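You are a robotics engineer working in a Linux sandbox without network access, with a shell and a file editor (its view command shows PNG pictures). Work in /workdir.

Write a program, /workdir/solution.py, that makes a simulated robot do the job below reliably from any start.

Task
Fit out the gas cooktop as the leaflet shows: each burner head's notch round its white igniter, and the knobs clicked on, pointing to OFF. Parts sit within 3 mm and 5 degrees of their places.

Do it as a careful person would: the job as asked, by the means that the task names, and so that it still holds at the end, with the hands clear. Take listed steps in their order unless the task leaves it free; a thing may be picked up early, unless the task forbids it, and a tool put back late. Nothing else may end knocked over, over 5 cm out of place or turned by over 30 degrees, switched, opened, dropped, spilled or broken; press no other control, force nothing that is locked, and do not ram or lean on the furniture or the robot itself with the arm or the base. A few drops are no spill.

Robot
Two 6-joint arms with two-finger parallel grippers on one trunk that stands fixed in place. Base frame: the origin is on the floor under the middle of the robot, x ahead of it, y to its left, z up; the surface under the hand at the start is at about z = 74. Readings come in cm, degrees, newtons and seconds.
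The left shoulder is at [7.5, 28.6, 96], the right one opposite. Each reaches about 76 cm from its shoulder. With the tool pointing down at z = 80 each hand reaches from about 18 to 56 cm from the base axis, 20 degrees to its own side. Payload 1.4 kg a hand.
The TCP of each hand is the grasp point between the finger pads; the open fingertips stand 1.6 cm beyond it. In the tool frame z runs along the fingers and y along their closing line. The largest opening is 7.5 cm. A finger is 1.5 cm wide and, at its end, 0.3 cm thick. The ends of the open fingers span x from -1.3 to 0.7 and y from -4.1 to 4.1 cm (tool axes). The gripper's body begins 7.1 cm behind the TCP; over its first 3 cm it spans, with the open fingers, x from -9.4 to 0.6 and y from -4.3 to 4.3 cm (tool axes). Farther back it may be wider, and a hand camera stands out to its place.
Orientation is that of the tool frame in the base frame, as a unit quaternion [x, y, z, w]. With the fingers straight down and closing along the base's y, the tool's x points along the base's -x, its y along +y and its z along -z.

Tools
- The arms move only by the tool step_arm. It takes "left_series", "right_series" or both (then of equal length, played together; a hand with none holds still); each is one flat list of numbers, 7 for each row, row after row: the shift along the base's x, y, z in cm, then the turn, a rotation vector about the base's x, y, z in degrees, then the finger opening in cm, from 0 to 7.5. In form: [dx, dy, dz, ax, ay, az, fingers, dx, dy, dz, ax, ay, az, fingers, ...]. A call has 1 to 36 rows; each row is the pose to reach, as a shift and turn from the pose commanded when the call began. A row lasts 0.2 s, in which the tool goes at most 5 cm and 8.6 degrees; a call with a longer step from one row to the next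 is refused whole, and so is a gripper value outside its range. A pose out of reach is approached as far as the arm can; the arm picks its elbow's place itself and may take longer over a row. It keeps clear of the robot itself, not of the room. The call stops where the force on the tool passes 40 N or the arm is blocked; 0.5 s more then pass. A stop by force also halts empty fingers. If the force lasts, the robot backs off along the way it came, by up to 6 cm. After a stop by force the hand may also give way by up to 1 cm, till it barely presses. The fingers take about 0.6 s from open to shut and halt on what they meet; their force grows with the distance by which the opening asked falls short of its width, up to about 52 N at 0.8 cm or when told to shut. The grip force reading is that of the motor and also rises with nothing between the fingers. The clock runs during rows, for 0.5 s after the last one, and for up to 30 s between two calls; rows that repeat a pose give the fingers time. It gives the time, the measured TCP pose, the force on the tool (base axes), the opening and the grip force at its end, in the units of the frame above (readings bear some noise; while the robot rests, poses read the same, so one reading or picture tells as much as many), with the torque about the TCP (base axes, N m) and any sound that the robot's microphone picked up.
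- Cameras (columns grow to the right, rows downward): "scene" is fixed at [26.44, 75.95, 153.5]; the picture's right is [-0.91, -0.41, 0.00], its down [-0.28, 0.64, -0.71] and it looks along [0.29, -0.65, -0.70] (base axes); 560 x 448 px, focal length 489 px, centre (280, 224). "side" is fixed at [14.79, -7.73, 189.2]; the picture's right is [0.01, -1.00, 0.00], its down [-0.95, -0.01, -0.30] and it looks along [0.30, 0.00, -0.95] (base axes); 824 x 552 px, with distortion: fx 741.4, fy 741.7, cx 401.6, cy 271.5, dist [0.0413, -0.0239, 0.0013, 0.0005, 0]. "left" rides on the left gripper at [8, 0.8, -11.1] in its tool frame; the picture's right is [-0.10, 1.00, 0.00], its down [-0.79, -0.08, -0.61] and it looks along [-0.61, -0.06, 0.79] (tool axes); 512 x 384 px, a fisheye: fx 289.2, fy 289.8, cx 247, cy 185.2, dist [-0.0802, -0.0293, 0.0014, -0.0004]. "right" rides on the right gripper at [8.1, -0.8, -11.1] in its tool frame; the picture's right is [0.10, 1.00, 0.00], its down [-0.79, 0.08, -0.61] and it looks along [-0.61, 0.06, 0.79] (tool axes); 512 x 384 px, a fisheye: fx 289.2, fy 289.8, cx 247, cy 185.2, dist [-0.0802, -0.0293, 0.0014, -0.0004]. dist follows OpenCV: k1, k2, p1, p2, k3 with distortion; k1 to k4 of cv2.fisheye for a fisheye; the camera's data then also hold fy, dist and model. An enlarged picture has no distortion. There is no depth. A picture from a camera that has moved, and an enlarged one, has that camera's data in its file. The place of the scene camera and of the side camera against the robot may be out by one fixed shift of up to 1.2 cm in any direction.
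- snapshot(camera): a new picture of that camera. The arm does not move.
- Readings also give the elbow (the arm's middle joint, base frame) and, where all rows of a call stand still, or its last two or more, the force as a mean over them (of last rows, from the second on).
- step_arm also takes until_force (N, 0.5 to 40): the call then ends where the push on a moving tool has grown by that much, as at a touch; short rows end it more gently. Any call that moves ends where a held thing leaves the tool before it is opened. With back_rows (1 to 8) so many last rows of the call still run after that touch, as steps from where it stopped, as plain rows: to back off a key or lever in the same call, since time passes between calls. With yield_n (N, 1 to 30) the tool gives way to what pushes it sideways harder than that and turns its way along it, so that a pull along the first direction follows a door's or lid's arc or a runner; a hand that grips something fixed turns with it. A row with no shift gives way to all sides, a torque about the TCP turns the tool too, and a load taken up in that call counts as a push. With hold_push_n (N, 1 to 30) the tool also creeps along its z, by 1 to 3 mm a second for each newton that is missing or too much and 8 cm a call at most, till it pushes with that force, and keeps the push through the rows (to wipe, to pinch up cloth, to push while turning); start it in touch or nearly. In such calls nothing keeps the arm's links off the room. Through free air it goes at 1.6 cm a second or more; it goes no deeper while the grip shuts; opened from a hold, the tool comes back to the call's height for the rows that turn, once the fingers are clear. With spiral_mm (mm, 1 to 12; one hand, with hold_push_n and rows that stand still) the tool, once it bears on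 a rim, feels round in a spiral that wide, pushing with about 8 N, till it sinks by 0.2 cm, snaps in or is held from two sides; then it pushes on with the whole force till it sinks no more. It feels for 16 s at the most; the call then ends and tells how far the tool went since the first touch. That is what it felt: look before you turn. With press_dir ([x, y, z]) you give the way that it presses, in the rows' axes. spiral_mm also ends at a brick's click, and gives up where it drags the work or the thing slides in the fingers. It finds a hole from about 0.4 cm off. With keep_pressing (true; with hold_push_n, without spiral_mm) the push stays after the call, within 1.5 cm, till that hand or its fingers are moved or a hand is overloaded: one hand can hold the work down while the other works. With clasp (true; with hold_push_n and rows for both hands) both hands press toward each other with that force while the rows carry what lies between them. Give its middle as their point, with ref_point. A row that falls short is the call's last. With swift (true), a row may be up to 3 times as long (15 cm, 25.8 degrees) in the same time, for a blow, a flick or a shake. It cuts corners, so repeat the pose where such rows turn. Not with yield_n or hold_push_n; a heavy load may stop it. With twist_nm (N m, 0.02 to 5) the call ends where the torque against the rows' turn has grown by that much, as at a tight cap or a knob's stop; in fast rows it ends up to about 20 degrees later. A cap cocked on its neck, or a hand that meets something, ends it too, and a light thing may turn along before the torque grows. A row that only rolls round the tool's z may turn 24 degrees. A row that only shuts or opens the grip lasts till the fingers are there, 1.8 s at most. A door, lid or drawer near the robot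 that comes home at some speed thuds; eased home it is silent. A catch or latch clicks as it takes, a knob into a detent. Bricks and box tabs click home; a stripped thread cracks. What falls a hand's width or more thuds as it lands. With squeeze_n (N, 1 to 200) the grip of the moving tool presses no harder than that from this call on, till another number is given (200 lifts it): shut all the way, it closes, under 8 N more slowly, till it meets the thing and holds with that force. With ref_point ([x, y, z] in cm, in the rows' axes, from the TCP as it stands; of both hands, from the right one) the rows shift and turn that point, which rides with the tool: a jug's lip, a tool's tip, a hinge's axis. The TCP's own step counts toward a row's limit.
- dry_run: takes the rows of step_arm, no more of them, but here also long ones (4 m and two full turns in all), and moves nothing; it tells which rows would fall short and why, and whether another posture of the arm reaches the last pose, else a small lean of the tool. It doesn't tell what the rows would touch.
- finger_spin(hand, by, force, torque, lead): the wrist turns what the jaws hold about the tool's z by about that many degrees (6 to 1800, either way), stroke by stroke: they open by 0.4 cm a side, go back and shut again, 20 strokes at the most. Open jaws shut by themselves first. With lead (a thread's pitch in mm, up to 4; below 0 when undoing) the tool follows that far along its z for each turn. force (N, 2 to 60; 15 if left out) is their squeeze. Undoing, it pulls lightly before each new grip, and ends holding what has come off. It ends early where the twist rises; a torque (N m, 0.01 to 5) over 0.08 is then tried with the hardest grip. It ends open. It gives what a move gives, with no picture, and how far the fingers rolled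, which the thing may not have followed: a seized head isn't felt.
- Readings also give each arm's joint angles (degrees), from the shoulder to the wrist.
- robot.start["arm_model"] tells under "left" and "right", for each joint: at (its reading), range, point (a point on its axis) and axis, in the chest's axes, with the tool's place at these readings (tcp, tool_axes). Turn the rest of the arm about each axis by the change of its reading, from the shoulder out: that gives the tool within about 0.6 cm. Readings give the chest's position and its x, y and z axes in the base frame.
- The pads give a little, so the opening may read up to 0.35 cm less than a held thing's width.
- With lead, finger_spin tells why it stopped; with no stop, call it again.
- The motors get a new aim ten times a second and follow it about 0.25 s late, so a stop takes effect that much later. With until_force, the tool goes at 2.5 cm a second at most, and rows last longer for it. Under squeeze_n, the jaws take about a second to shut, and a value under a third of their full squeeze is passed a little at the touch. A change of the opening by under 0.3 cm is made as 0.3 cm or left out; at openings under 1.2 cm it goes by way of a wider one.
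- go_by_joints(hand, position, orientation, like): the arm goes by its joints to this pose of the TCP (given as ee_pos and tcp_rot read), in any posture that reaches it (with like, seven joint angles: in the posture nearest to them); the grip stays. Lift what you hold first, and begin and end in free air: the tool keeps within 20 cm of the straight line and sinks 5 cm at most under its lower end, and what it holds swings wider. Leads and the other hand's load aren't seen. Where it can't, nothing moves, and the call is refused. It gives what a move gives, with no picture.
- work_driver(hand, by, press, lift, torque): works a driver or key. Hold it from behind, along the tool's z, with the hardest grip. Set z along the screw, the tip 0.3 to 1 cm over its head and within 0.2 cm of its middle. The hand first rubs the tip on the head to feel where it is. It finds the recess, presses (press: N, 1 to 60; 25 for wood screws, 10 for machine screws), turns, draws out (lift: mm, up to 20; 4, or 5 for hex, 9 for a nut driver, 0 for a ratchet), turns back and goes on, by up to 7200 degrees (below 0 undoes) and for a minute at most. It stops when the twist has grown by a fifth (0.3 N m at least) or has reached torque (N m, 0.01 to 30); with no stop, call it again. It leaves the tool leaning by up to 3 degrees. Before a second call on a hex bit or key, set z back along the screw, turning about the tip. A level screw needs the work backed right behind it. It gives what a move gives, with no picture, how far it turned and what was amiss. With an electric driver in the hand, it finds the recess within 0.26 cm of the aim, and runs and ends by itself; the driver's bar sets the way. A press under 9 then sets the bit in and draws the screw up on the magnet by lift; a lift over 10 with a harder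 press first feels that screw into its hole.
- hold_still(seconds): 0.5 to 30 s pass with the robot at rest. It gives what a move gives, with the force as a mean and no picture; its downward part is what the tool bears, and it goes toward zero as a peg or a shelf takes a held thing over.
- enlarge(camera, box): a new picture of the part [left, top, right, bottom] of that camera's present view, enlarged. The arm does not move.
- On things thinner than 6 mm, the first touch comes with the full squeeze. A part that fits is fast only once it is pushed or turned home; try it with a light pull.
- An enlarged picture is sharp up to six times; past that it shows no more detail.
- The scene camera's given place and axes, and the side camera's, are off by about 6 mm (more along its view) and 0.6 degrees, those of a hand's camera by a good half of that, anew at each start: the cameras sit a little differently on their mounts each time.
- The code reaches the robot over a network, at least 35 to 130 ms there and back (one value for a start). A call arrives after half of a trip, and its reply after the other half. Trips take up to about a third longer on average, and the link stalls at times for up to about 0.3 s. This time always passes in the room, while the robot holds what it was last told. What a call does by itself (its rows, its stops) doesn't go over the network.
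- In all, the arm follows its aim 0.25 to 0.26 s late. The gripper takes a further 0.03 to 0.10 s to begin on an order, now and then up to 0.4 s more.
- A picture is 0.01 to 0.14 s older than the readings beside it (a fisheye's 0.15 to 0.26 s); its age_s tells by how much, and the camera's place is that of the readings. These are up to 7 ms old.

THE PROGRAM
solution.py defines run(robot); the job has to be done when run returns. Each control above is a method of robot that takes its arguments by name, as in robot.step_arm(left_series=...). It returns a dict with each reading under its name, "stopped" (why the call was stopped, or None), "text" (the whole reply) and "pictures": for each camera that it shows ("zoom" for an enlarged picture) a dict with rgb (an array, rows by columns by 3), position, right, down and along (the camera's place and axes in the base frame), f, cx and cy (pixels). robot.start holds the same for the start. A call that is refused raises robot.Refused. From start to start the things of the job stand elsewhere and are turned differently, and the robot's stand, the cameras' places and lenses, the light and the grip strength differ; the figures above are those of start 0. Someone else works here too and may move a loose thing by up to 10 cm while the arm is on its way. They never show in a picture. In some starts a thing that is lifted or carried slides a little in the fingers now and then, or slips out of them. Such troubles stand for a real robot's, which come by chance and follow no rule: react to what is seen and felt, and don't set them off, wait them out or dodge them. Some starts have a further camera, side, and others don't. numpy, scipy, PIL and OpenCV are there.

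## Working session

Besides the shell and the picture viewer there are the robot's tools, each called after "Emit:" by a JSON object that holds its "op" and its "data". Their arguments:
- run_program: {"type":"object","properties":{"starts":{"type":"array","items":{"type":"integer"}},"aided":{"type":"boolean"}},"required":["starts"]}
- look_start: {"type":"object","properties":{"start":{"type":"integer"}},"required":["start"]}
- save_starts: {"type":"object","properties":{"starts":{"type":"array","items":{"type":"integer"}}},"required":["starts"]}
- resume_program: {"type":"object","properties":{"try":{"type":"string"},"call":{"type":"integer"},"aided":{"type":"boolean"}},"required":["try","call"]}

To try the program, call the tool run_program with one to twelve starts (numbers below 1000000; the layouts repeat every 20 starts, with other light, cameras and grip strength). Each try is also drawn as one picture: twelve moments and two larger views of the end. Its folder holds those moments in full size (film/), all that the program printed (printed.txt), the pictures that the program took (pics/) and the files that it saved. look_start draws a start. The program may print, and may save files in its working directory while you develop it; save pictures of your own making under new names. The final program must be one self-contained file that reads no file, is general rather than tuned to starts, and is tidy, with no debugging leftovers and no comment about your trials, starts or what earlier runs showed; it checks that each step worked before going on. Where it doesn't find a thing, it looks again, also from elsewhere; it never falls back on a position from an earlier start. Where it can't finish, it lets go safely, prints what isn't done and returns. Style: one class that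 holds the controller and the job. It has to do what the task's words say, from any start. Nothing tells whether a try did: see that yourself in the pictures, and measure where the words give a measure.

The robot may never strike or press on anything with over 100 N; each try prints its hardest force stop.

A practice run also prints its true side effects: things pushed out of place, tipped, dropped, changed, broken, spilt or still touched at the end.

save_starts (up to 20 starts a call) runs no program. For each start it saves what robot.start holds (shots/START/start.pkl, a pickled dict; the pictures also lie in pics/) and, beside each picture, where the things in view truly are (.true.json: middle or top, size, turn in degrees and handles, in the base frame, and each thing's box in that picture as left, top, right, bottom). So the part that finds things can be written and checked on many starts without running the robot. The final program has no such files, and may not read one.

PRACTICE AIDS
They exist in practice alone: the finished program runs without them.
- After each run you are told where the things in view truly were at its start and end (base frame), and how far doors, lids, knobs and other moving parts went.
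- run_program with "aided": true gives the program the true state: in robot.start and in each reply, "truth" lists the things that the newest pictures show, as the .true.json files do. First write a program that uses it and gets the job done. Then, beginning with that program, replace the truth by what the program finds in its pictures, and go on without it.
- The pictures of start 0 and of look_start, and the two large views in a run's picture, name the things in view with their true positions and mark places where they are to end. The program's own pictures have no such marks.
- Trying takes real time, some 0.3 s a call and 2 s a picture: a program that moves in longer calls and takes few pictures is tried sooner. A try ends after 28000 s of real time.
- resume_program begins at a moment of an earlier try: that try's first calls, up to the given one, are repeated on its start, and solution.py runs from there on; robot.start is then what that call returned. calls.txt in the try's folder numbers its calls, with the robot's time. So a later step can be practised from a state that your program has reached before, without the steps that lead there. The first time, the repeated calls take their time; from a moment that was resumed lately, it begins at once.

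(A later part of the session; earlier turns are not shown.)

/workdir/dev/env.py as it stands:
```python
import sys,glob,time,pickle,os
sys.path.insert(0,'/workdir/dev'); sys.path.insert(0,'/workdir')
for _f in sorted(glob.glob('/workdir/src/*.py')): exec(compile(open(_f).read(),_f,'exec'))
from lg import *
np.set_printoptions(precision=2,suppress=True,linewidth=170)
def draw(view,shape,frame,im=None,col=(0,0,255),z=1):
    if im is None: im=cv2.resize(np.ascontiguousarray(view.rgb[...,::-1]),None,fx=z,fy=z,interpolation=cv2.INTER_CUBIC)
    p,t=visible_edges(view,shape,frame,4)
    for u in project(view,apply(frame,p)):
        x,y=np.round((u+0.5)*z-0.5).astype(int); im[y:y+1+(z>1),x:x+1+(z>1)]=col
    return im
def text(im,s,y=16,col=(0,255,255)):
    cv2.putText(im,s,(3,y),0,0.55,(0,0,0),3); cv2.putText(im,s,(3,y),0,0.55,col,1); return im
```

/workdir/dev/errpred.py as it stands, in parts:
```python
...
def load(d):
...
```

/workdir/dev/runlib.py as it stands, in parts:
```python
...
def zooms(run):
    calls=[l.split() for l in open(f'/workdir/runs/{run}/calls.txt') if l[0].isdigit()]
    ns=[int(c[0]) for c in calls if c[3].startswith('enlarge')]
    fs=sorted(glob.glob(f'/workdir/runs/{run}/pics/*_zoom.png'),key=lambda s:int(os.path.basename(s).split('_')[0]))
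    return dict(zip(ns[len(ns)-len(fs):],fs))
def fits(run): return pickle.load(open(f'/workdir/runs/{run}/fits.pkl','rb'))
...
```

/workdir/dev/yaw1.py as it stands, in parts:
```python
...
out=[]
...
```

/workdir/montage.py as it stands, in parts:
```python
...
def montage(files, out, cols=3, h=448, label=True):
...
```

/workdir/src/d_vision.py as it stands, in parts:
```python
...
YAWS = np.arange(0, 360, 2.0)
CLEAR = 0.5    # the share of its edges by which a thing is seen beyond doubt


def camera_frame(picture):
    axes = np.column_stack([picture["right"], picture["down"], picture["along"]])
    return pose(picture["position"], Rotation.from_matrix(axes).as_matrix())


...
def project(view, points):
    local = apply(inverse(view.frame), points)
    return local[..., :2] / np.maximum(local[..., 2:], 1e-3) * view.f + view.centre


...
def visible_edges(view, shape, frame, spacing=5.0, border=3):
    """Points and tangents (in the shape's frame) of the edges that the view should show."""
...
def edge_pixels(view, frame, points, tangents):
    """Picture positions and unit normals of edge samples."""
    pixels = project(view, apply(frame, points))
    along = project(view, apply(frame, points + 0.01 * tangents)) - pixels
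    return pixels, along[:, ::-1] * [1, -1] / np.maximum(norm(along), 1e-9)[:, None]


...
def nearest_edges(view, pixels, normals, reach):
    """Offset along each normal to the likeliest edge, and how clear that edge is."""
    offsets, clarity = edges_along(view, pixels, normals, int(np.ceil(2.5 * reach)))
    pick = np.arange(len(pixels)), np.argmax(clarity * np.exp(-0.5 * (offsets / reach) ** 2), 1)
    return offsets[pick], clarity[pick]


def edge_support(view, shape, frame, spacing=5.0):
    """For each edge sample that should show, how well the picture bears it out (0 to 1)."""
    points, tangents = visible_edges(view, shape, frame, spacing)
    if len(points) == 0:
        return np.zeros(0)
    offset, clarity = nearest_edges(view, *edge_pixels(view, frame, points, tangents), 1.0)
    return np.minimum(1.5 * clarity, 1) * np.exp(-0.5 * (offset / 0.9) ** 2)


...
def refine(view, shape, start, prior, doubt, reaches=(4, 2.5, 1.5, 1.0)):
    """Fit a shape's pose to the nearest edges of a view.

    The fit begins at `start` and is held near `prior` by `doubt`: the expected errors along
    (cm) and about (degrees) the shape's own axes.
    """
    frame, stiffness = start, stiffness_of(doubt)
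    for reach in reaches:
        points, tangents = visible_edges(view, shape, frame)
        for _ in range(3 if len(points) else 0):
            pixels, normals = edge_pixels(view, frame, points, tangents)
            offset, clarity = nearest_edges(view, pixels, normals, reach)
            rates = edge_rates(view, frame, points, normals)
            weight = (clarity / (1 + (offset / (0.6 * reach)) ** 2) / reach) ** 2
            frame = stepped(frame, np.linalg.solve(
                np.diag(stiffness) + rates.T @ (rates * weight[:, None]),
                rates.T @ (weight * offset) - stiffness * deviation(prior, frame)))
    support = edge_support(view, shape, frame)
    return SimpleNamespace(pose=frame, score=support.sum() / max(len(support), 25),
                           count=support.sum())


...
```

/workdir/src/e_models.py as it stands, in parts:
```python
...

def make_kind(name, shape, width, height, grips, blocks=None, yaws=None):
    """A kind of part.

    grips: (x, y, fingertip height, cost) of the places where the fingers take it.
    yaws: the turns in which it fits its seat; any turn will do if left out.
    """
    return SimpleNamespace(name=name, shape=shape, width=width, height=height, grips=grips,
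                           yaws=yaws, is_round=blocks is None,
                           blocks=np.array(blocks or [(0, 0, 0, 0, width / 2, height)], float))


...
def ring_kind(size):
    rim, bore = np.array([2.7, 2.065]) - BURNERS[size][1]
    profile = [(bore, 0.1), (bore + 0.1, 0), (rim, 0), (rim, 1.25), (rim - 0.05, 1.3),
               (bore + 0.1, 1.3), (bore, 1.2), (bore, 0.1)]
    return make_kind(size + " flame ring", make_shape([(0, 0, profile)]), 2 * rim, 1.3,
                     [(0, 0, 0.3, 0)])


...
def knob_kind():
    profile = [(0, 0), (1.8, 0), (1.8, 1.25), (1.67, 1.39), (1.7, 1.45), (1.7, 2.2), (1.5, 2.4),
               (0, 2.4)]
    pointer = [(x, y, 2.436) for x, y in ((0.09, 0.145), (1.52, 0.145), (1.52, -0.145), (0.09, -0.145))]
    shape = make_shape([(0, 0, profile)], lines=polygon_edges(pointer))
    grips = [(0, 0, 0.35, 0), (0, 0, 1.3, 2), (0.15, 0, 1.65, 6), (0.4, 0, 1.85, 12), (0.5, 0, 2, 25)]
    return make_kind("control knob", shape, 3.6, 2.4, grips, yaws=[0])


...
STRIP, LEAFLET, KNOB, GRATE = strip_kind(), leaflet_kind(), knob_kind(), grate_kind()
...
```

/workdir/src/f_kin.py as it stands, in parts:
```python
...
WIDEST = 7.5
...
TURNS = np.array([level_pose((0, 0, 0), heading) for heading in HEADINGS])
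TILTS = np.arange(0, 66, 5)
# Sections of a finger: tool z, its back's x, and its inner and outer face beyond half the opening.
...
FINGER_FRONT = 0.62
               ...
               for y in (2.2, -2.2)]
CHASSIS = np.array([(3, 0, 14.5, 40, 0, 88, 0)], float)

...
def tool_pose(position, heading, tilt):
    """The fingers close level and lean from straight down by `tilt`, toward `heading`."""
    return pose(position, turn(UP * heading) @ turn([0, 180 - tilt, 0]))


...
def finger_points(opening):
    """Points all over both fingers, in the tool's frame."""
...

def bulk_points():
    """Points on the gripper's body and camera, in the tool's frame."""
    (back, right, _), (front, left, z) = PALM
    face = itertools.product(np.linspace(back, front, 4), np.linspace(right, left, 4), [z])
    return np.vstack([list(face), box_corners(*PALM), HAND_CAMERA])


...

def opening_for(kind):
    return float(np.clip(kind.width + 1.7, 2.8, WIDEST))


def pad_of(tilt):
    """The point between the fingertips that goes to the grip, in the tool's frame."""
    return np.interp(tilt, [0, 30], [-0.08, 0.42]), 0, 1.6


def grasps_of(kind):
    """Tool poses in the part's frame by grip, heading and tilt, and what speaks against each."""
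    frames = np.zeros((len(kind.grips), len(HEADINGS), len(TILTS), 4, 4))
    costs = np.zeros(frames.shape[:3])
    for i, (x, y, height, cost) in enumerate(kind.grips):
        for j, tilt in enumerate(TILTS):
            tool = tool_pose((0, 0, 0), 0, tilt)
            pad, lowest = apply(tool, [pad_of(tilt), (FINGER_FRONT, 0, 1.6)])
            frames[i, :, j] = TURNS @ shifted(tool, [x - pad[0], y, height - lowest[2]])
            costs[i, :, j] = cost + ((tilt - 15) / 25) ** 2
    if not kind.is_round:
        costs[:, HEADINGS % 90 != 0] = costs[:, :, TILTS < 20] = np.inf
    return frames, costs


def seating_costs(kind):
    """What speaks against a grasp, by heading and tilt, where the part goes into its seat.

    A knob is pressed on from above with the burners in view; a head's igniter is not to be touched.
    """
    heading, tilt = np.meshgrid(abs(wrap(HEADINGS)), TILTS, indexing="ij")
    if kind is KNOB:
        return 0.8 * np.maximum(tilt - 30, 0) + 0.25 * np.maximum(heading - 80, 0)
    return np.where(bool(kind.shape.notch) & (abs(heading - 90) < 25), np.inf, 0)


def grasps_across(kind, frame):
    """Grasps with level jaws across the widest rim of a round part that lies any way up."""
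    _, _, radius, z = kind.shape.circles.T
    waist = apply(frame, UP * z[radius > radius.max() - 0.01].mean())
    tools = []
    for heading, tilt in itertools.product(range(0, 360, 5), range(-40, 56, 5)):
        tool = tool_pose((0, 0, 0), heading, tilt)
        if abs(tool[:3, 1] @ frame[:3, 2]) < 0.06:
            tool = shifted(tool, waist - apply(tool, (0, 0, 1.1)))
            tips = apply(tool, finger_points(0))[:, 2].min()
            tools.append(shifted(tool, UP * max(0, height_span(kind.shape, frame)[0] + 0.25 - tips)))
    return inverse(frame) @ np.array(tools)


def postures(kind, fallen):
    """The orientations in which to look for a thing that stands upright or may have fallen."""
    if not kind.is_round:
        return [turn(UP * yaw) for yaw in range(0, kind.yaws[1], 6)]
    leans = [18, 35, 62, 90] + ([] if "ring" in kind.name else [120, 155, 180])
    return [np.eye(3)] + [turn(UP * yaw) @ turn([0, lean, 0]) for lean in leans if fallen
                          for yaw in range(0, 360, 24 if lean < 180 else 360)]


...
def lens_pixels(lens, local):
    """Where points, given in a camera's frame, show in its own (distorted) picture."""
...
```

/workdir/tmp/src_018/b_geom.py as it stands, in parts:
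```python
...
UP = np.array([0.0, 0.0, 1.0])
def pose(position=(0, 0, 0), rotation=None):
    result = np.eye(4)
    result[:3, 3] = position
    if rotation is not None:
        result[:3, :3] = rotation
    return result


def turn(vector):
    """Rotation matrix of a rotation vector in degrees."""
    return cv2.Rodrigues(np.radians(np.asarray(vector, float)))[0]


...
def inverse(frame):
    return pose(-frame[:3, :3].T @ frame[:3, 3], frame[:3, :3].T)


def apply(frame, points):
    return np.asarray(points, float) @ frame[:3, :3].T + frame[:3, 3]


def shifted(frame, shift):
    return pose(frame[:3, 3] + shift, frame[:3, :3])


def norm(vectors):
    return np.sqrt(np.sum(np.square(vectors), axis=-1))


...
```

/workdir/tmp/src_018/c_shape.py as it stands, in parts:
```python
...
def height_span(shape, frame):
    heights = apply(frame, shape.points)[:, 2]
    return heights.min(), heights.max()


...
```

```bash
cd /workdir && cat src/b_geom.py src/c_shape.py; grep -n "find knob\|held" runs/020_start206/notes.txt | sed -n 1,400p | awk '{n=substr($1,index($1,"[")+1)+0; if(n>=335&&n<=352)print}' | cut -c1-120; python3 dev/vf.py tmp/a.png 4 400 020_start216:161r 020_start206:343r 020_start214:391r 020_start214:151r
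```

```text
# ---------------------------------------------------------------------------------------------
# Rigid motions
# ---------------------------------------------------------------------------------------------

UP = np.array([0.0, 0.0, 1.0])


def pose(position=(0, 0, 0), rotation=None):
    result = np.eye(4)
    result[:3, 3] = position
    if rotation is not None:
        result[:3, :3] = rotation
    return result


def turn(vector):
    """Rotation matrix of a rotation vector in degrees."""
    return cv2.Rodrigues(np.radians(np.asarray(vector, float)))[0]


def turn_of(rotation):
    return Rotation.from_matrix(rotation).as_rotvec(degrees=True)


def level_pose(position, yaw=0.0):
    return pose(position, turn(UP * yaw))


def inverse(frame):
    return pose(-frame[:3, :3].T @ frame[:3, 3], frame[:3, :3].T)


def apply(frame, points):
    return np.asarray(points, float) @ frame[:3, :3].T + frame[:3, 3]


def shifted(frame, shift):
    return pose(frame[:3, 3] + shift, frame[:3, :3])


def norm(vectors):
    return np.sqrt(np.sum(np.square(vectors), axis=-1))


def wrap(angle, period=360.0):
    return (angle + period / 2) % period - period / 2


def yaw_of(frame):
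    return np.degrees(np.arctan2(frame[1, 0] - frame[0, 1], frame[0, 0] + frame[1, 1]))


def lean_of(frame):
    return np.degrees(np.arccos(np.clip(frame[2, 2], -1, 1)))


def swing(start, end):
    """The shortest rotation that takes one unit vector to another."""
    axis = np.cross(start, end)
    return turn(axis / max(norm(axis), 1e-9) * np.degrees(np.arctan2(norm(axis), start @ end)))


def blend(start, end, share):
    rotation = turn_of(end[:3, :3] @ start[:3, :3].T)
    return pose(start[:3, 3] + (end - start)[:3, 3] * share, turn(rotation * share) @ start[:3, :3])


def pose_distance(first, second):
    """How far poses are apart, in cm; a turn counts as the way of a point 5 cm from its axis."""
    difference = first - second
    return np.hypot(norm(difference[..., :3, 3]), 3.5 * norm(norm(difference[..., :3, :3])))


def square(centre, half):
    return np.asarray(centre) + [(x, y, 0) for x in (-half, half) for y in (-half, half)]

# ---------------------------------------------------------------------------------------------
# Shapes and the edges that they show
# ---------------------------------------------------------------------------------------------

RING = np.array([turn(UP * angle)[0] for angle in range(0, 360, 30)])


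def make_shape(lathes=(), solids=(), lines=(), notch=None):
    """Build a shape.

    lathes: (x, y, profile) with a profile of (radius, z) corners, turned about a vertical axis.
    solids: convex bodies, each given by its corners; they only hide edges.
    lines: straight edges as pairs of points.
    notch: (root radius, half width) of a slot cut into the lathes on their -x side.
    """
    circles, cones = [], []
    for x, y, profile in lathes:
        circles += [(x, y, r, z) for r, z in profile if r > 0]
        cones += [(x, y, *a, *b) for a, b in zip(profile, profile[1:])]
    shape = SimpleNamespace(circles=np.array(circles, float).reshape(-1, 4),
                            cones=np.array(cones, float).reshape(-1, 6),
                            solids=[hull_solid(corners) for corners in solids],
                            lines=np.array(lines, float).reshape(-1, 2, 3), notch=notch)
    shape.points = np.vstack([*(RING * r + [x, y, z] for x, y, r, z in circles), *shape.lines, *solids])
    shape.corners = box_corners(shape.points.min(0), shape.points.max(0))
    shape.middle = shape.corners.mean(0)
    return shape


def box_corners(low, high):
    return np.array(list(itertools.product(*zip(low, high))), float)


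def box_edges(low, high):
    return [(a, b) for a, b in itertools.combinations(box_corners(low, high), 2)
            if np.sum(a != b) == 1]


def hull_solid(corners):
    faces = np.unique(ConvexHull(corners).equations.round(6), axis=0)
    return faces[:, :3], -faces[:, 3]


def around(shape, frame, margin):
    """Points that enclose a shape, with a margin."""
    half = shape.corners[-1] - shape.middle
    if len(shape.circles) and np.ptp(shape.circles[:, :2], axis=0).max() == 0:
        rim = shape.middle + RING * (half + margin)
        return apply(frame, np.vstack([rim + UP * side * (half[2] + margin / 2) for side in (-1, 1)]))
    return apply(frame, box_corners(shape.corners[0] - margin, shape.corners[-1] + margin))


def height_span(shape, frame):
    heights = apply(frame, shape.points)[:, 2]
    return heights.min(), heights.max()


def resting(shape, point, rotation):
    """The pose in which a shape, turned as given, stands on level ground at a point."""
    frame = pose(-rotation @ shape.middle * [1, 1, 0], rotation)
    return shifted(frame, point - UP * height_span(shape, frame)[0])


def polygon_edges(corners):
    return list(zip(corners, corners[1:] + corners[:1]))


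def in_notch(shape, x, y):
    root, half_width = shape.notch
    return (x < 0.01 - root) & (np.abs(y) < half_width + 0.01)


def hidden(shape, points, eye, slack=0.03):
    """Tell for each point whether the shape lies between it and the eye (in the shape's frame)."""
    rays = eye - points
    length = norm(rays)[:, None]
    rays = rays / length
    result = np.zeros(len(points), bool)
    with np.errstate(divide="ignore", invalid="ignore"):
        if len(shape.cones):
            cx, cy, r0, z0, r1, z1 = shape.cones.T
            px, py, pz = points[:, :1] - cx, points[:, 1:2] - cy, points[:, 2:] - z0
            dx, dy, dz = rays[:, :1], rays[:, 1:2], rays[:, 2:]
            flat = z0 == z1
            slope = np.where(flat, 0, (r1 - r0) / (z1 - z0))
            radius, growth = r0 + slope * pz, slope * dz
            a = dx * dx + dy * dy - growth * growth
            b = px * dx + py * dy - radius * growth
            root = np.sqrt(b * b - a * (px * px + py * py - radius * radius))
            for sign in (-1, 1):
                way = np.where(flat, -pz / dz, (sign * root - b) / a)
                x, y = px + way * dx, py + way * dy
                share = np.where(flat, (np.hypot(x, y) - r0) / (r1 - r0),
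                                 (pz + way * dz) / (z1 - z0))
                hit = (way > slack) & (way < length) & (share >= 0) & (share <= 1)
                if shape.notch:
                    hit &= ~in_notch(shape, x, y)
                result |= hit.any(1)
        for normals, offsets in shape.solids:
            rate = rays @ normals.T + 1e-12
            way = (offsets - points @ normals.T) / rate
            enter = np.where(rate < 0, way, 0).max(1)
            leave = np.where(rate > 0, way, length).min(1)
            result |= leave > np.maximum(enter, 0) + slack
    return result


def cone_outlines(cones, eye):
    """The straight lines along which the eye sees the cones' sides turn away."""
    cx, cy, r0, z0, r1, z1 = cones[np.abs(cones[:, 3] - cones[:, 5]) > 0.1].T
    cosine = (r0 + (r1 - r0) / (z1 - z0) * (eye[2] - z0)) / np.hypot(eye[0] - cx, eye[1] - cy)
    lines = []
    for sign in (-1, 1):
        angle = np.arctan2(eye[1] - cy, eye[0] - cx) + sign * np.arccos(np.clip(cosine, -1, 1))
        ends = [np.c_[cx + r * np.cos(angle), cy + r * np.sin(angle), z]
                for r, z in ((r0, z0), (r1, z1))]
        lines.append(np.stack(ends, 1)[np.abs(cosine) < 1])
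    return np.concatenate(lines)


def spread(lengths, spacing, least):
    """Evenly spaced samples on several curves: each one's curve and its share of that curve."""
    counts = np.maximum(least, np.round(lengths / spacing)).astype(int)
    index = np.repeat(np.arange(len(counts)), counts)
    return index, (np.arange(len(index)) - (np.cumsum(counts) - counts)[index] + 0.5) / counts[index]


def edge_samples(shape, eye, pixel, spacing):
    """Points and tangents on all edges, about `spacing` pixels apart; a pixel spans `pixel` rad."""
    x, y, r, z = shape.circles.T
    index, share = spread(2 * np.pi * r / norm(np.c_[x, y, z] - eye), spacing * pixel, 10)
    cos, sin = np.cos(2 * np.pi * share), np.sin(2 * np.pi * share)
    points = np.c_[x[index] + r[index] * cos, y[index] + r[index] * sin, z[index]]
    tangents = np.c_[-sin, cos, 0 * cos]
    lines = np.concatenate([cone_outlines(shape.cones, eye), shape.lines])
    along = lines[:, 1] - lines[:, 0]
    sight = lines.mean(1) - eye
    index, share = spread(norm(np.cross(along, sight)) / norm(sight) ** 2, spacing * pixel, 0)
    turned = len(points) + np.searchsorted(index, len(lines) - len(shape.lines))
    points = np.vstack([points, lines[index, 0] + along[index] * share[:, None]])
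    tangents = np.vstack([tangents, along[index] / norm(along[index])[:, None]])
    keep = np.ones(len(points), bool)
    if shape.notch:
        keep[:turned] = ~in_notch(shape, points[:turned, 0], points[:turned, 1])
    return points[keep], tangents[keep]

791:[347]    held (51.65,23.15,75.82 y79.4 l90.6) in tool [ 0.79 -0.05  1.86] [-0.76 -0.   -0.64] truth[ 1.03  0.55 -0.0
799:[351]    held (51.89,24.06,76.37 y-29.9 l0.5) in tool [ 0.84 -0.    1.85] [-0.76  0.   -0.65] truth[ 0.21  0.53 -1.4
```

View /workdir/tmp/a.png

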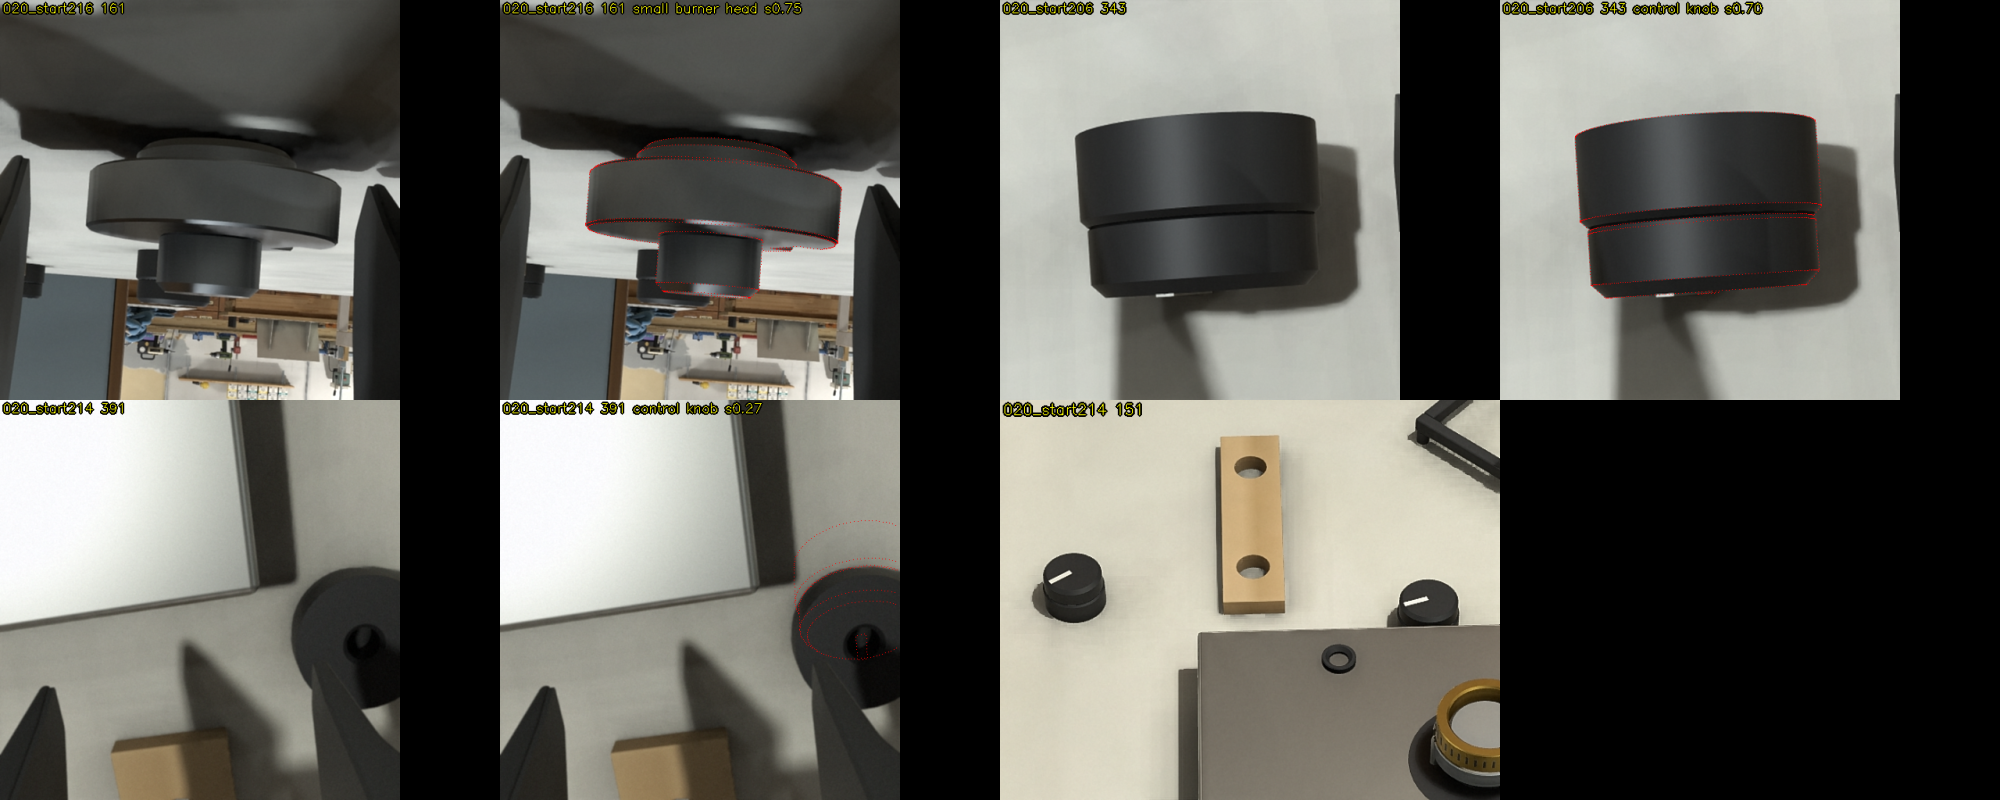

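```bash
cd /workdir && python3 - <<'E'
exec(open('/workdir/dev/runlib.py').read())
ims=[]
for run in('020_start216','020_start209'):
    F=fits(run); Z=zooms(run)
    es=[e for e in F if 'ring' in e['name'] and e['fit'].count>500]
    for e in (es[0],es[-1]):
        ims.append(text(cv2.imread(Z[e['n']]),str(e['n'])))
montage(ims,'tmp/a.png',4,400)
E
sed -n 1,400p runs/020_start214/printed.txt | tail -5 | cut -c1-300; ls runs/020_start214/ ; cat dev/runlib.py
```

```text
Trouble: no control knob is within reach for the small burner's stem
Trouble: no control knob is within reach for the small burner's stem
Trouble: no control knob is within reach for the small burner's stem
Trouble: no control knob is within reach for the small burner's stem
Not done: the small burner's stem has no control knob.
calls.txt
film
film.png
fits.pkl
notes.txt
pics
printed.txt
solution.py
state.pkl
exec(open('/workdir/dev/env.py').read())
KINDS={k.name:k for k in ROUND_KINDS+[GRATE,STRIP,LEAFLET,COOKTOP]}
def zooms(run):
    calls=[l.split() for l in open(f'/workdir/runs/{run}/calls.txt') if l[0].isdigit()]
    ns=[int(c[0]) for c in calls if c[3].startswith('enlarge')]
    fs=sorted(glob.glob(f'/workdir/runs/{run}/pics/*_zoom.png'),key=lambda s:int(os.path.basename(s).split('_')[0]))
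    return dict(zip(ns[len(ns)-len(fs):],fs))
def fits(run): return pickle.load(open(f'/workdir/runs/{run}/fits.pkl','rb'))
def view_of(run,v,Z=None):
    Z=Z or zooms(run)
    rgb=cv2.imread(Z[v['n']])[...,::-1]
    return SimpleNamespace(rgb=np.ascontiguousarray(rgb),frame=v['frame'],f=v['f'],size=np.array(rgb.shape[1::-1]),centre=v['centre'],cache={},
        screens=[(KINDS[s].shape if isinstance(s,str) else s,F) for s,F in v['screens']],n=v['n'])
def shape_of(e): return e['shape'] or KINDS[e['name']].shape
def show(run,e,Z=None,raw=False):
    v=view_of(run,e['views'][0],Z)
    im=np.ascontiguousarray(v.rgb[...,::-1]).copy()
    if not raw: im=draw(v,shape_of(e),e['fit'].pose)
    return text(im,f"{run} {e['n']} {e['name']} s{e['fit'].score:.2f}")
```

View /workdir/tmp/a.png

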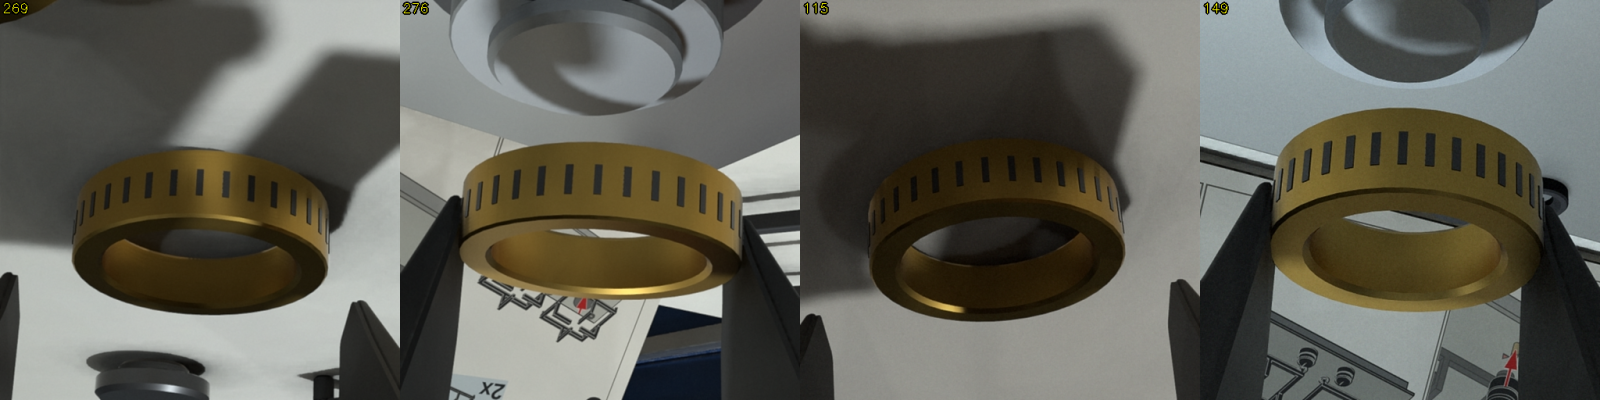

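```bash
cd /workdir && python3 - <<'E'
exec(open('/workdir/dev/runlib.py').read())
ims=[]
for i,cam in((0,'side'),(14,'scene'),(3,'scene')):
    st=pickle.load(open(f'/workdir/shots/{i}/start.pkl','rb')); p=st['pictures'][cam]
    im=np.ascontiguousarray(p['rgb'][...,::-1]).copy(); im=(255*(im/255.)**0.6).astype(np.uint8)
    for (x0,x1,y,z),col in(((-11.5,17.5,40,88),(0,0,255)),((-11.5,14,40,86),(0,255,0))):
        c=np.array([(x0,-y,z),(x1,-y,z),(x1,y,z),(x0,y,z)]); pts=np.vstack([np.linspace(a,b,60) for a,b in zip(c,np.roll(c,1,0))])
        u=lens_pixels(p,apply(inverse(camera_frame(p)),pts))
        for q in u.astype(int): cv2.circle(im,tuple(map(int,q)),1,col,-1)
    ims.append(im)
montage(ims,'tmp/a.png',3,448)
E
grep -n "short\|keeps clear\|robot itself" runs/0[12]*/notes.txt | cut -c1-330 | head -8
```

```text
runs/013_start0/notes.txt:148:[58]    ~l n16 d[ 0.98 -0.57 -2.04] r60.8 got[ 0.59 -0.85 -0.58] F[-0.8  0.8  0.6] w7.49/0.0   left hand out of reach, approached as far as the arm can: row 12 (row 12: joint 6 at its end (1 is at the shoulder); short by 0.6 cm and 4.0 degrees)
runs/013_start0/notes.txt:156:[62]    ~l n7 d[-0.13 -0.36  0.  ] r0.6 got[-0.02  0.03  0.  ] F[ 1.  -0.1  0.3] w7.49/0.1   left hand out of reach, approached as far as the arm can: row 1 (row 1: joint 6 at its end (1 is at the shoulder); short by 2.0 cm and 2.0 degrees)
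runs/013_start0/notes.txt:164:[66]    ~l n2 d[-0.16 -0.4   0.13] r0.0 got[-0.01  0.02  0.  ] F[ 1.3 -1.2 -0.2] w7.49/0.1   left hand out of reach, approached as far as the arm can: row 1 (row 1: joint 6 at its end (1 is at the shoulder); short by 0.6 cm and 1.0 degrees)
runs/013_start0/notes.txt:327:[142]     ~l n23 d[ 0.17 -1.6  -1.24] r101.9 got[-0.54 -1.58  0.57] F[-0.1  0.6 -0.2] w5.46/51.8   left hand out of reach, approached as far as the arm can: row 14 (row 14: the arm is stretched; short by 0.3 cm and 6.0 degrees)
runs/013_start0/notes.txt:333:[144]     ~l n11 d[ 0.38  0.3  -1.97] r27.0 got[-0.31  0.17 -0.52] F[ 1.5 -0.3 -1.2] w5.46/51.5   left hand out of reach, approached as far as the arm can: row 1 (row 1: the arm is stretched; short by 0.2 cm and 4.0 degrees)
runs/013_start0/notes.txt:339:[146]     ~l n11 d[ 0.7   0.07 -1.31] r26.3 got[-0.1   0.02 -0.01] F[ 1.7 -1.3 -1.4] w5.46/52.0   left hand out of reach, approached as far as the arm can: row 1 (row 1: the arm can't take that pose from this posture; short by 0.2 cm and 4.0 degrees)
runs/013_start0/notes.txt:345:[148]     ~l n11 d[ 0.79  0.   -1.28] r26.6 got[ 0.   -0.01  0.  ] F[ 2.1 -0.5 -1.8] w5.46/51.7   left hand out of reach, approached as far as the arm can: row 1 (row 1: the arm can't take that pose from this posture; short by 0.2 cm and 5.0 degrees)
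runs/013_start0/notes.txt:351:[150]     ~l n11 d[ 0.79  0.01 -1.29] r26.6 got[-0.11  0.05  0.  ] F[ 1.8 -1.5 -1.1] w5.46/51.7   left hand out of reach, approached as far as the arm can: row 1 (row 1: the arm can't take that pose from this posture; short by 0.1 cm and 5.0 degrees)
```

View /workdir/tmp/a.png

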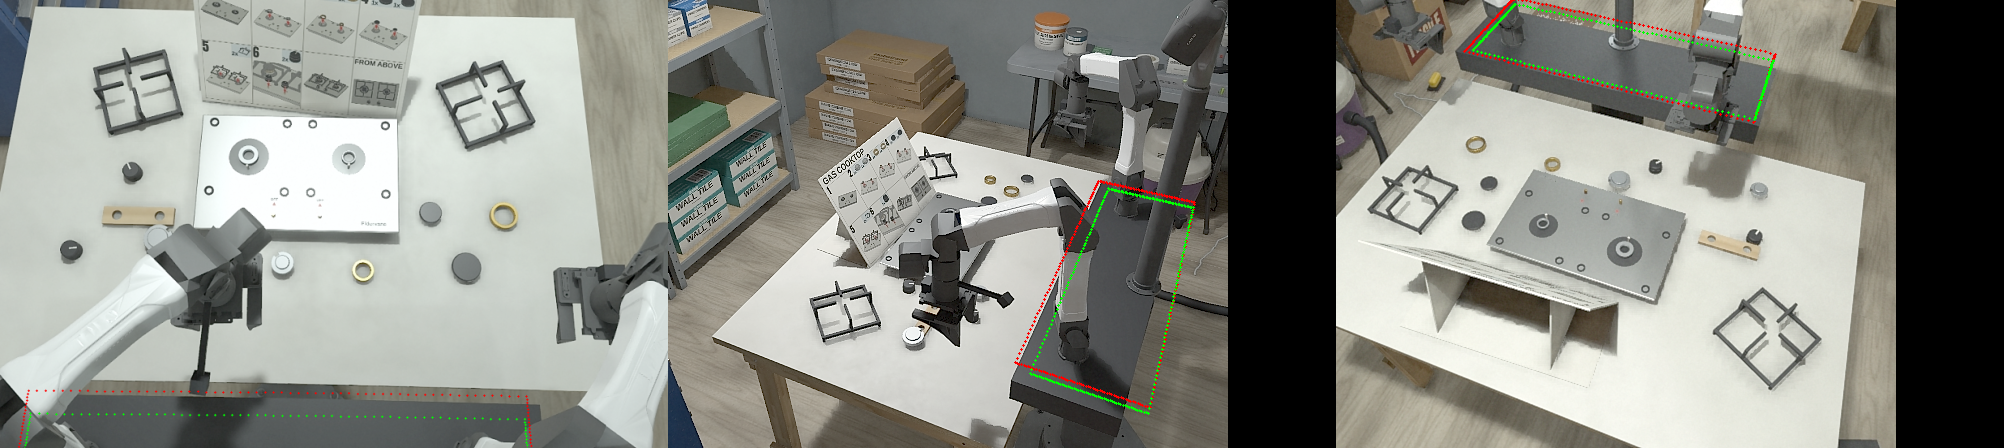

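```bash
cd /workdir && cp -r src tmp/src_020 && python3 - <<'E'
import re
def sub(fn,a,b,n=1):
    s=open(fn).read(); assert s.count(a)>=1,(fn,a); assert n==0 or s.count(a)==n,(fn,a,s.count(a)); open(fn,'w').write(s.replace(a,b))
# ---- shapes / vision
sub('src/c_shape.py','''def polygon_edges(corners):''','''def middle_of(shape, frame):
    return apply(frame, shape.middle)


def turned_over(shape, frame):
    return frame @ pose(2 * shape.middle * UP, turn([180, 0, 0]))


def polygon_edges(corners):''')
sub('src/d_vision.py','''def edge_support(view, shape, frame, spacing=5.0):
    """For each edge sample that should show, how well the picture bears it out (0 to 1)."""
    points, tangents = visible_edges(view, shape, frame, spacing)
    if len(points) == 0:
        return np.zeros(0)
    offset, clarity = nearest_edges(view, *edge_pixels(view, frame, points, tangents), 1.0)
    return np.minimum(1.5 * clarity, 1) * np.exp(-0.5 * (offset / 0.9) ** 2)
''','''def edge_support(view, shape, frame):
    """The pixels of the edge samples that should show, and how well each one does (0 to 1)."""
    points, tangents = visible_edges(view, shape, frame)
    if len(points) == 0:
        return np.zeros((0, 2)), np.zeros(0)
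    pixels, normals = edge_pixels(view, frame, points, tangents)
    offset, clarity = nearest_edges(view, pixels, normals, 1.0)
    return pixels, np.minimum(1.5 * clarity, 1) * np.exp(-0.5 * (offset / 0.9) ** 2)


def likeness(view, shape, frame, known=()):
    """How well a pose is borne out, mostly by its outline: about 0.5 at best, and 0 for chance.

    Edges that run along those of known things, given as (shape, pose), count for nothing.
    """
    pixels, support = edge_support(view, shape, frame)
    outline = ConvexHull(project(view, apply(frame, shape.points)))
    outer = (pixels @ outline.equations[:, :2].T + outline.equations[:, 2]).max(1) > -1.5
    worth = np.where(outer, support - 0.5, 0.5 * (support - 0.25))
    for other, place in known:
        edges = project(view, apply(place, visible_edges(view, other, place, 2.0)[0]))
        worth *= norm(pixels[:, None] - edges).min(1, initial=np.inf) > 2
    return 5 * worth.sum() / outline.area
''')
sub('src/d_vision.py','''    support = edge_support(view, shape, frame)
''','''    support = edge_support(view, shape, frame)[1]
''')
sub('src/d_vision.py','''CLEAR = 0.5    # the share of its edges by which a thing is seen beyond doubt
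''','''CLEAR = 0.5    # the share of its edges by which a thing is seen beyond doubt
ALIKE = 0.2    # the likeness by which a thing is known that lies any way up
''')
# ---- models
sub('src/e_models.py','''    profile = [(0, 0), (1.8, 0), (1.8, 1.25), (1.67, 1.39), (1.7, 1.45), (1.7, 2.2), (1.5, 2.4),
               (0, 2.4)]''','''    profile = [(0, 1.3), (0.37, 1.3), (0.37, 0.13), (0.5, 0), (1.8, 0), (1.8, 1.25), (1.67, 1.39),
               (1.7, 1.45), (1.7, 2.2), (1.5, 2.4), (0, 2.4)]''')
sub('src/e_models.py','''blocks=None, yaws=None):''','''blocks=None, yaws=None, reversible=False):''')
sub('src/e_models.py','''    yaws: the turns in which it fits its seat; any turn will do if left out.
''','''    yaws: the turns in which it fits its seat; any turn will do if left out.
    reversible: it is the same upside down.
''')
sub('src/e_models.py','''yaws=yaws, is_round=blocks is None,''','''yaws=yaws, reversible=reversible, is_round=blocks is None,''')
sub('src/e_models.py','''                     [(0, 0, 0.3, 0)])''','''                     [(0, 0, 0.3, 0)], reversible=True)''')
# ---- kinematics
f='src/f_kin.py'
sub(f,'TILTS = np.arange(0, 66, 5)','TILTS = np.r_[-36:0:12, 0:66:5]')
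sub(f,'(3, 0, 14.5, 40, 0, 88, 0)','(3, 0, 14.5, 43, 0, 88, 0)')
sub(f,'''def opening_for(kind):
    return float(np.clip(kind.width + 1.7, 2.8, WIDEST))
''','''def width_in(kind, grasp):
    """A part's width between the jaws: they take it by its rim, or else by its faces."""
    return kind.height if kind.is_round and abs(grasp[2, 1]) > 0.8 else kind.width


def opening_for(kind, grasp=np.eye(4)):
    return float(np.clip(width_in(kind, grasp) + 1.7, 2.8, WIDEST))
''')
sub(f,'''np.interp(tilt, [0, 30], [-0.08, 0.42]), 0, 1.6''','''np.interp(tilt, [-30, 30], [-0.58, 0.42]), 0, 1.6''')
sub(f,'''            pad, lowest = apply(tool, [pad_of(tilt), (FINGER_FRONT, 0, 1.6)])
            frames[i, :, j] = TURNS @ shifted(tool, [x - pad[0], y, height - lowest[2]])
            costs[i, :, j] = cost + ((tilt - 15) / 25) ** 2
''','''            pad = apply(tool, pad_of(tilt))
            frames[i, :, j] = TURNS @ shifted(tool, [x - pad[0], y, height - tips_of(tool)])
            costs[i, :, j] = cost + ((tilt - 15) / 25) ** 2 + 8 * (tilt < 0)
''')
sub(f,'''def bulk_points():''','''def tips_of(tool):
    """The height of the fingers' lowest point."""
    return apply(tool, finger_points(0))[:, 2].min()


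def bulk_points():''')
sub(f,'''    if kind is KNOB:
        return 0.8 * np.maximum(tilt - 30, 0) + 0.25 * np.maximum(heading - 80, 0)
    return np.where(bool(kind.shape.notch) & (abs(heading - 90) < 25), np.inf, 0)
''','''    barred = (tilt < 0) | (bool(kind.shape.notch) & (abs(heading - 90) < 25))
    pressing = 0.8 * np.maximum(tilt - 30, 0) + 0.25 * np.maximum(heading - 80, 0)
    return np.where(barred, np.inf, pressing * (kind is KNOB))
''')
s=open(f).read()
a=s.index('def grasps_across'); b=s.index('def postures')
s=s[:a]+'''def level_grasps(kind, frame, by_faces):
    """Grasps with level jaws, by the widest rim or the faces, on a round part that lies any way up."""
    _, _, radius, z = kind.shape.circles.T
    waist = apply(frame, UP * (kind.height / 2 if by_faces else z[radius > radius.max() - 0.01].mean()))
    floor = height_span(kind.shape, frame)[0] + 0.25
    tools = []
    for heading, tilt in itertools.product(range(0, 360, 5), range(-40, 56, 5)):
        tool = tool_pose((0, 0, 0), heading, tilt)
        slant = abs(tool[:3, 1] @ frame[:3, 2])
        if slant > 0.996 if by_faces else slant < 0.06:
            tool = shifted(tool, waist - apply(tool, (0, 0, 1.1)))
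            tools.append(shifted(tool, UP * max(0, floor - tips_of(tool))))
    return inverse(frame) @ np.reshape(tools, (-1, 4, 4))


'''+s[b:]
s=s.replace('''([] if "ring" in kind.name else [120, 155, 180])''','''([] if kind.reversible else [120, 145, 165, 180])''')
open(f,'w').write(s)
E
grep -n "apply(.*shape.middle)\|finger_points(0)\|opening_for\|kind.width" src/g_job.py
```

```text
329:            middle = apply(frame, kind.shape.middle)
331:        foot, middle = height_span(kind.shape, frame)[0], apply(frame, kind.shape.middle)
343:            middle = apply(guess, kind.shape.middle)
349:            start = along_sight(view, apply(fit.pose, kind.shape.middle),
358:        middle = apply(frame, thing.kind.shape.middle)
359:        return any(norm(middle - apply(other.pose, other.kind.shape.middle)) < 2
370:            middle = apply(frame, shape.middle)
500:            part.pose = shifted(fit.pose, apply(before - fit.pose, kind.shape.middle))
552:        free[reached] = clearance(tools[reached], opening_for(kind), blocks[(beside < 22) & ~under])
683:        self.set_opening(hand, opening_for(part.kind))
691:            tips = apply(part.pose @ grasp, finger_points(0))[:, 2].min()
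732:        if not max(kind.width - 0.7, 0.2) < opening < kind.width + 0.3:
739:        self.set_opening(hand, opening_for(part.kind))
743:        return apply(self.tool(hand), finger_points(0))[:, 2].min()
809:        if (clearance(tool, part.kind.width, blocks[aside]) <= 0
```

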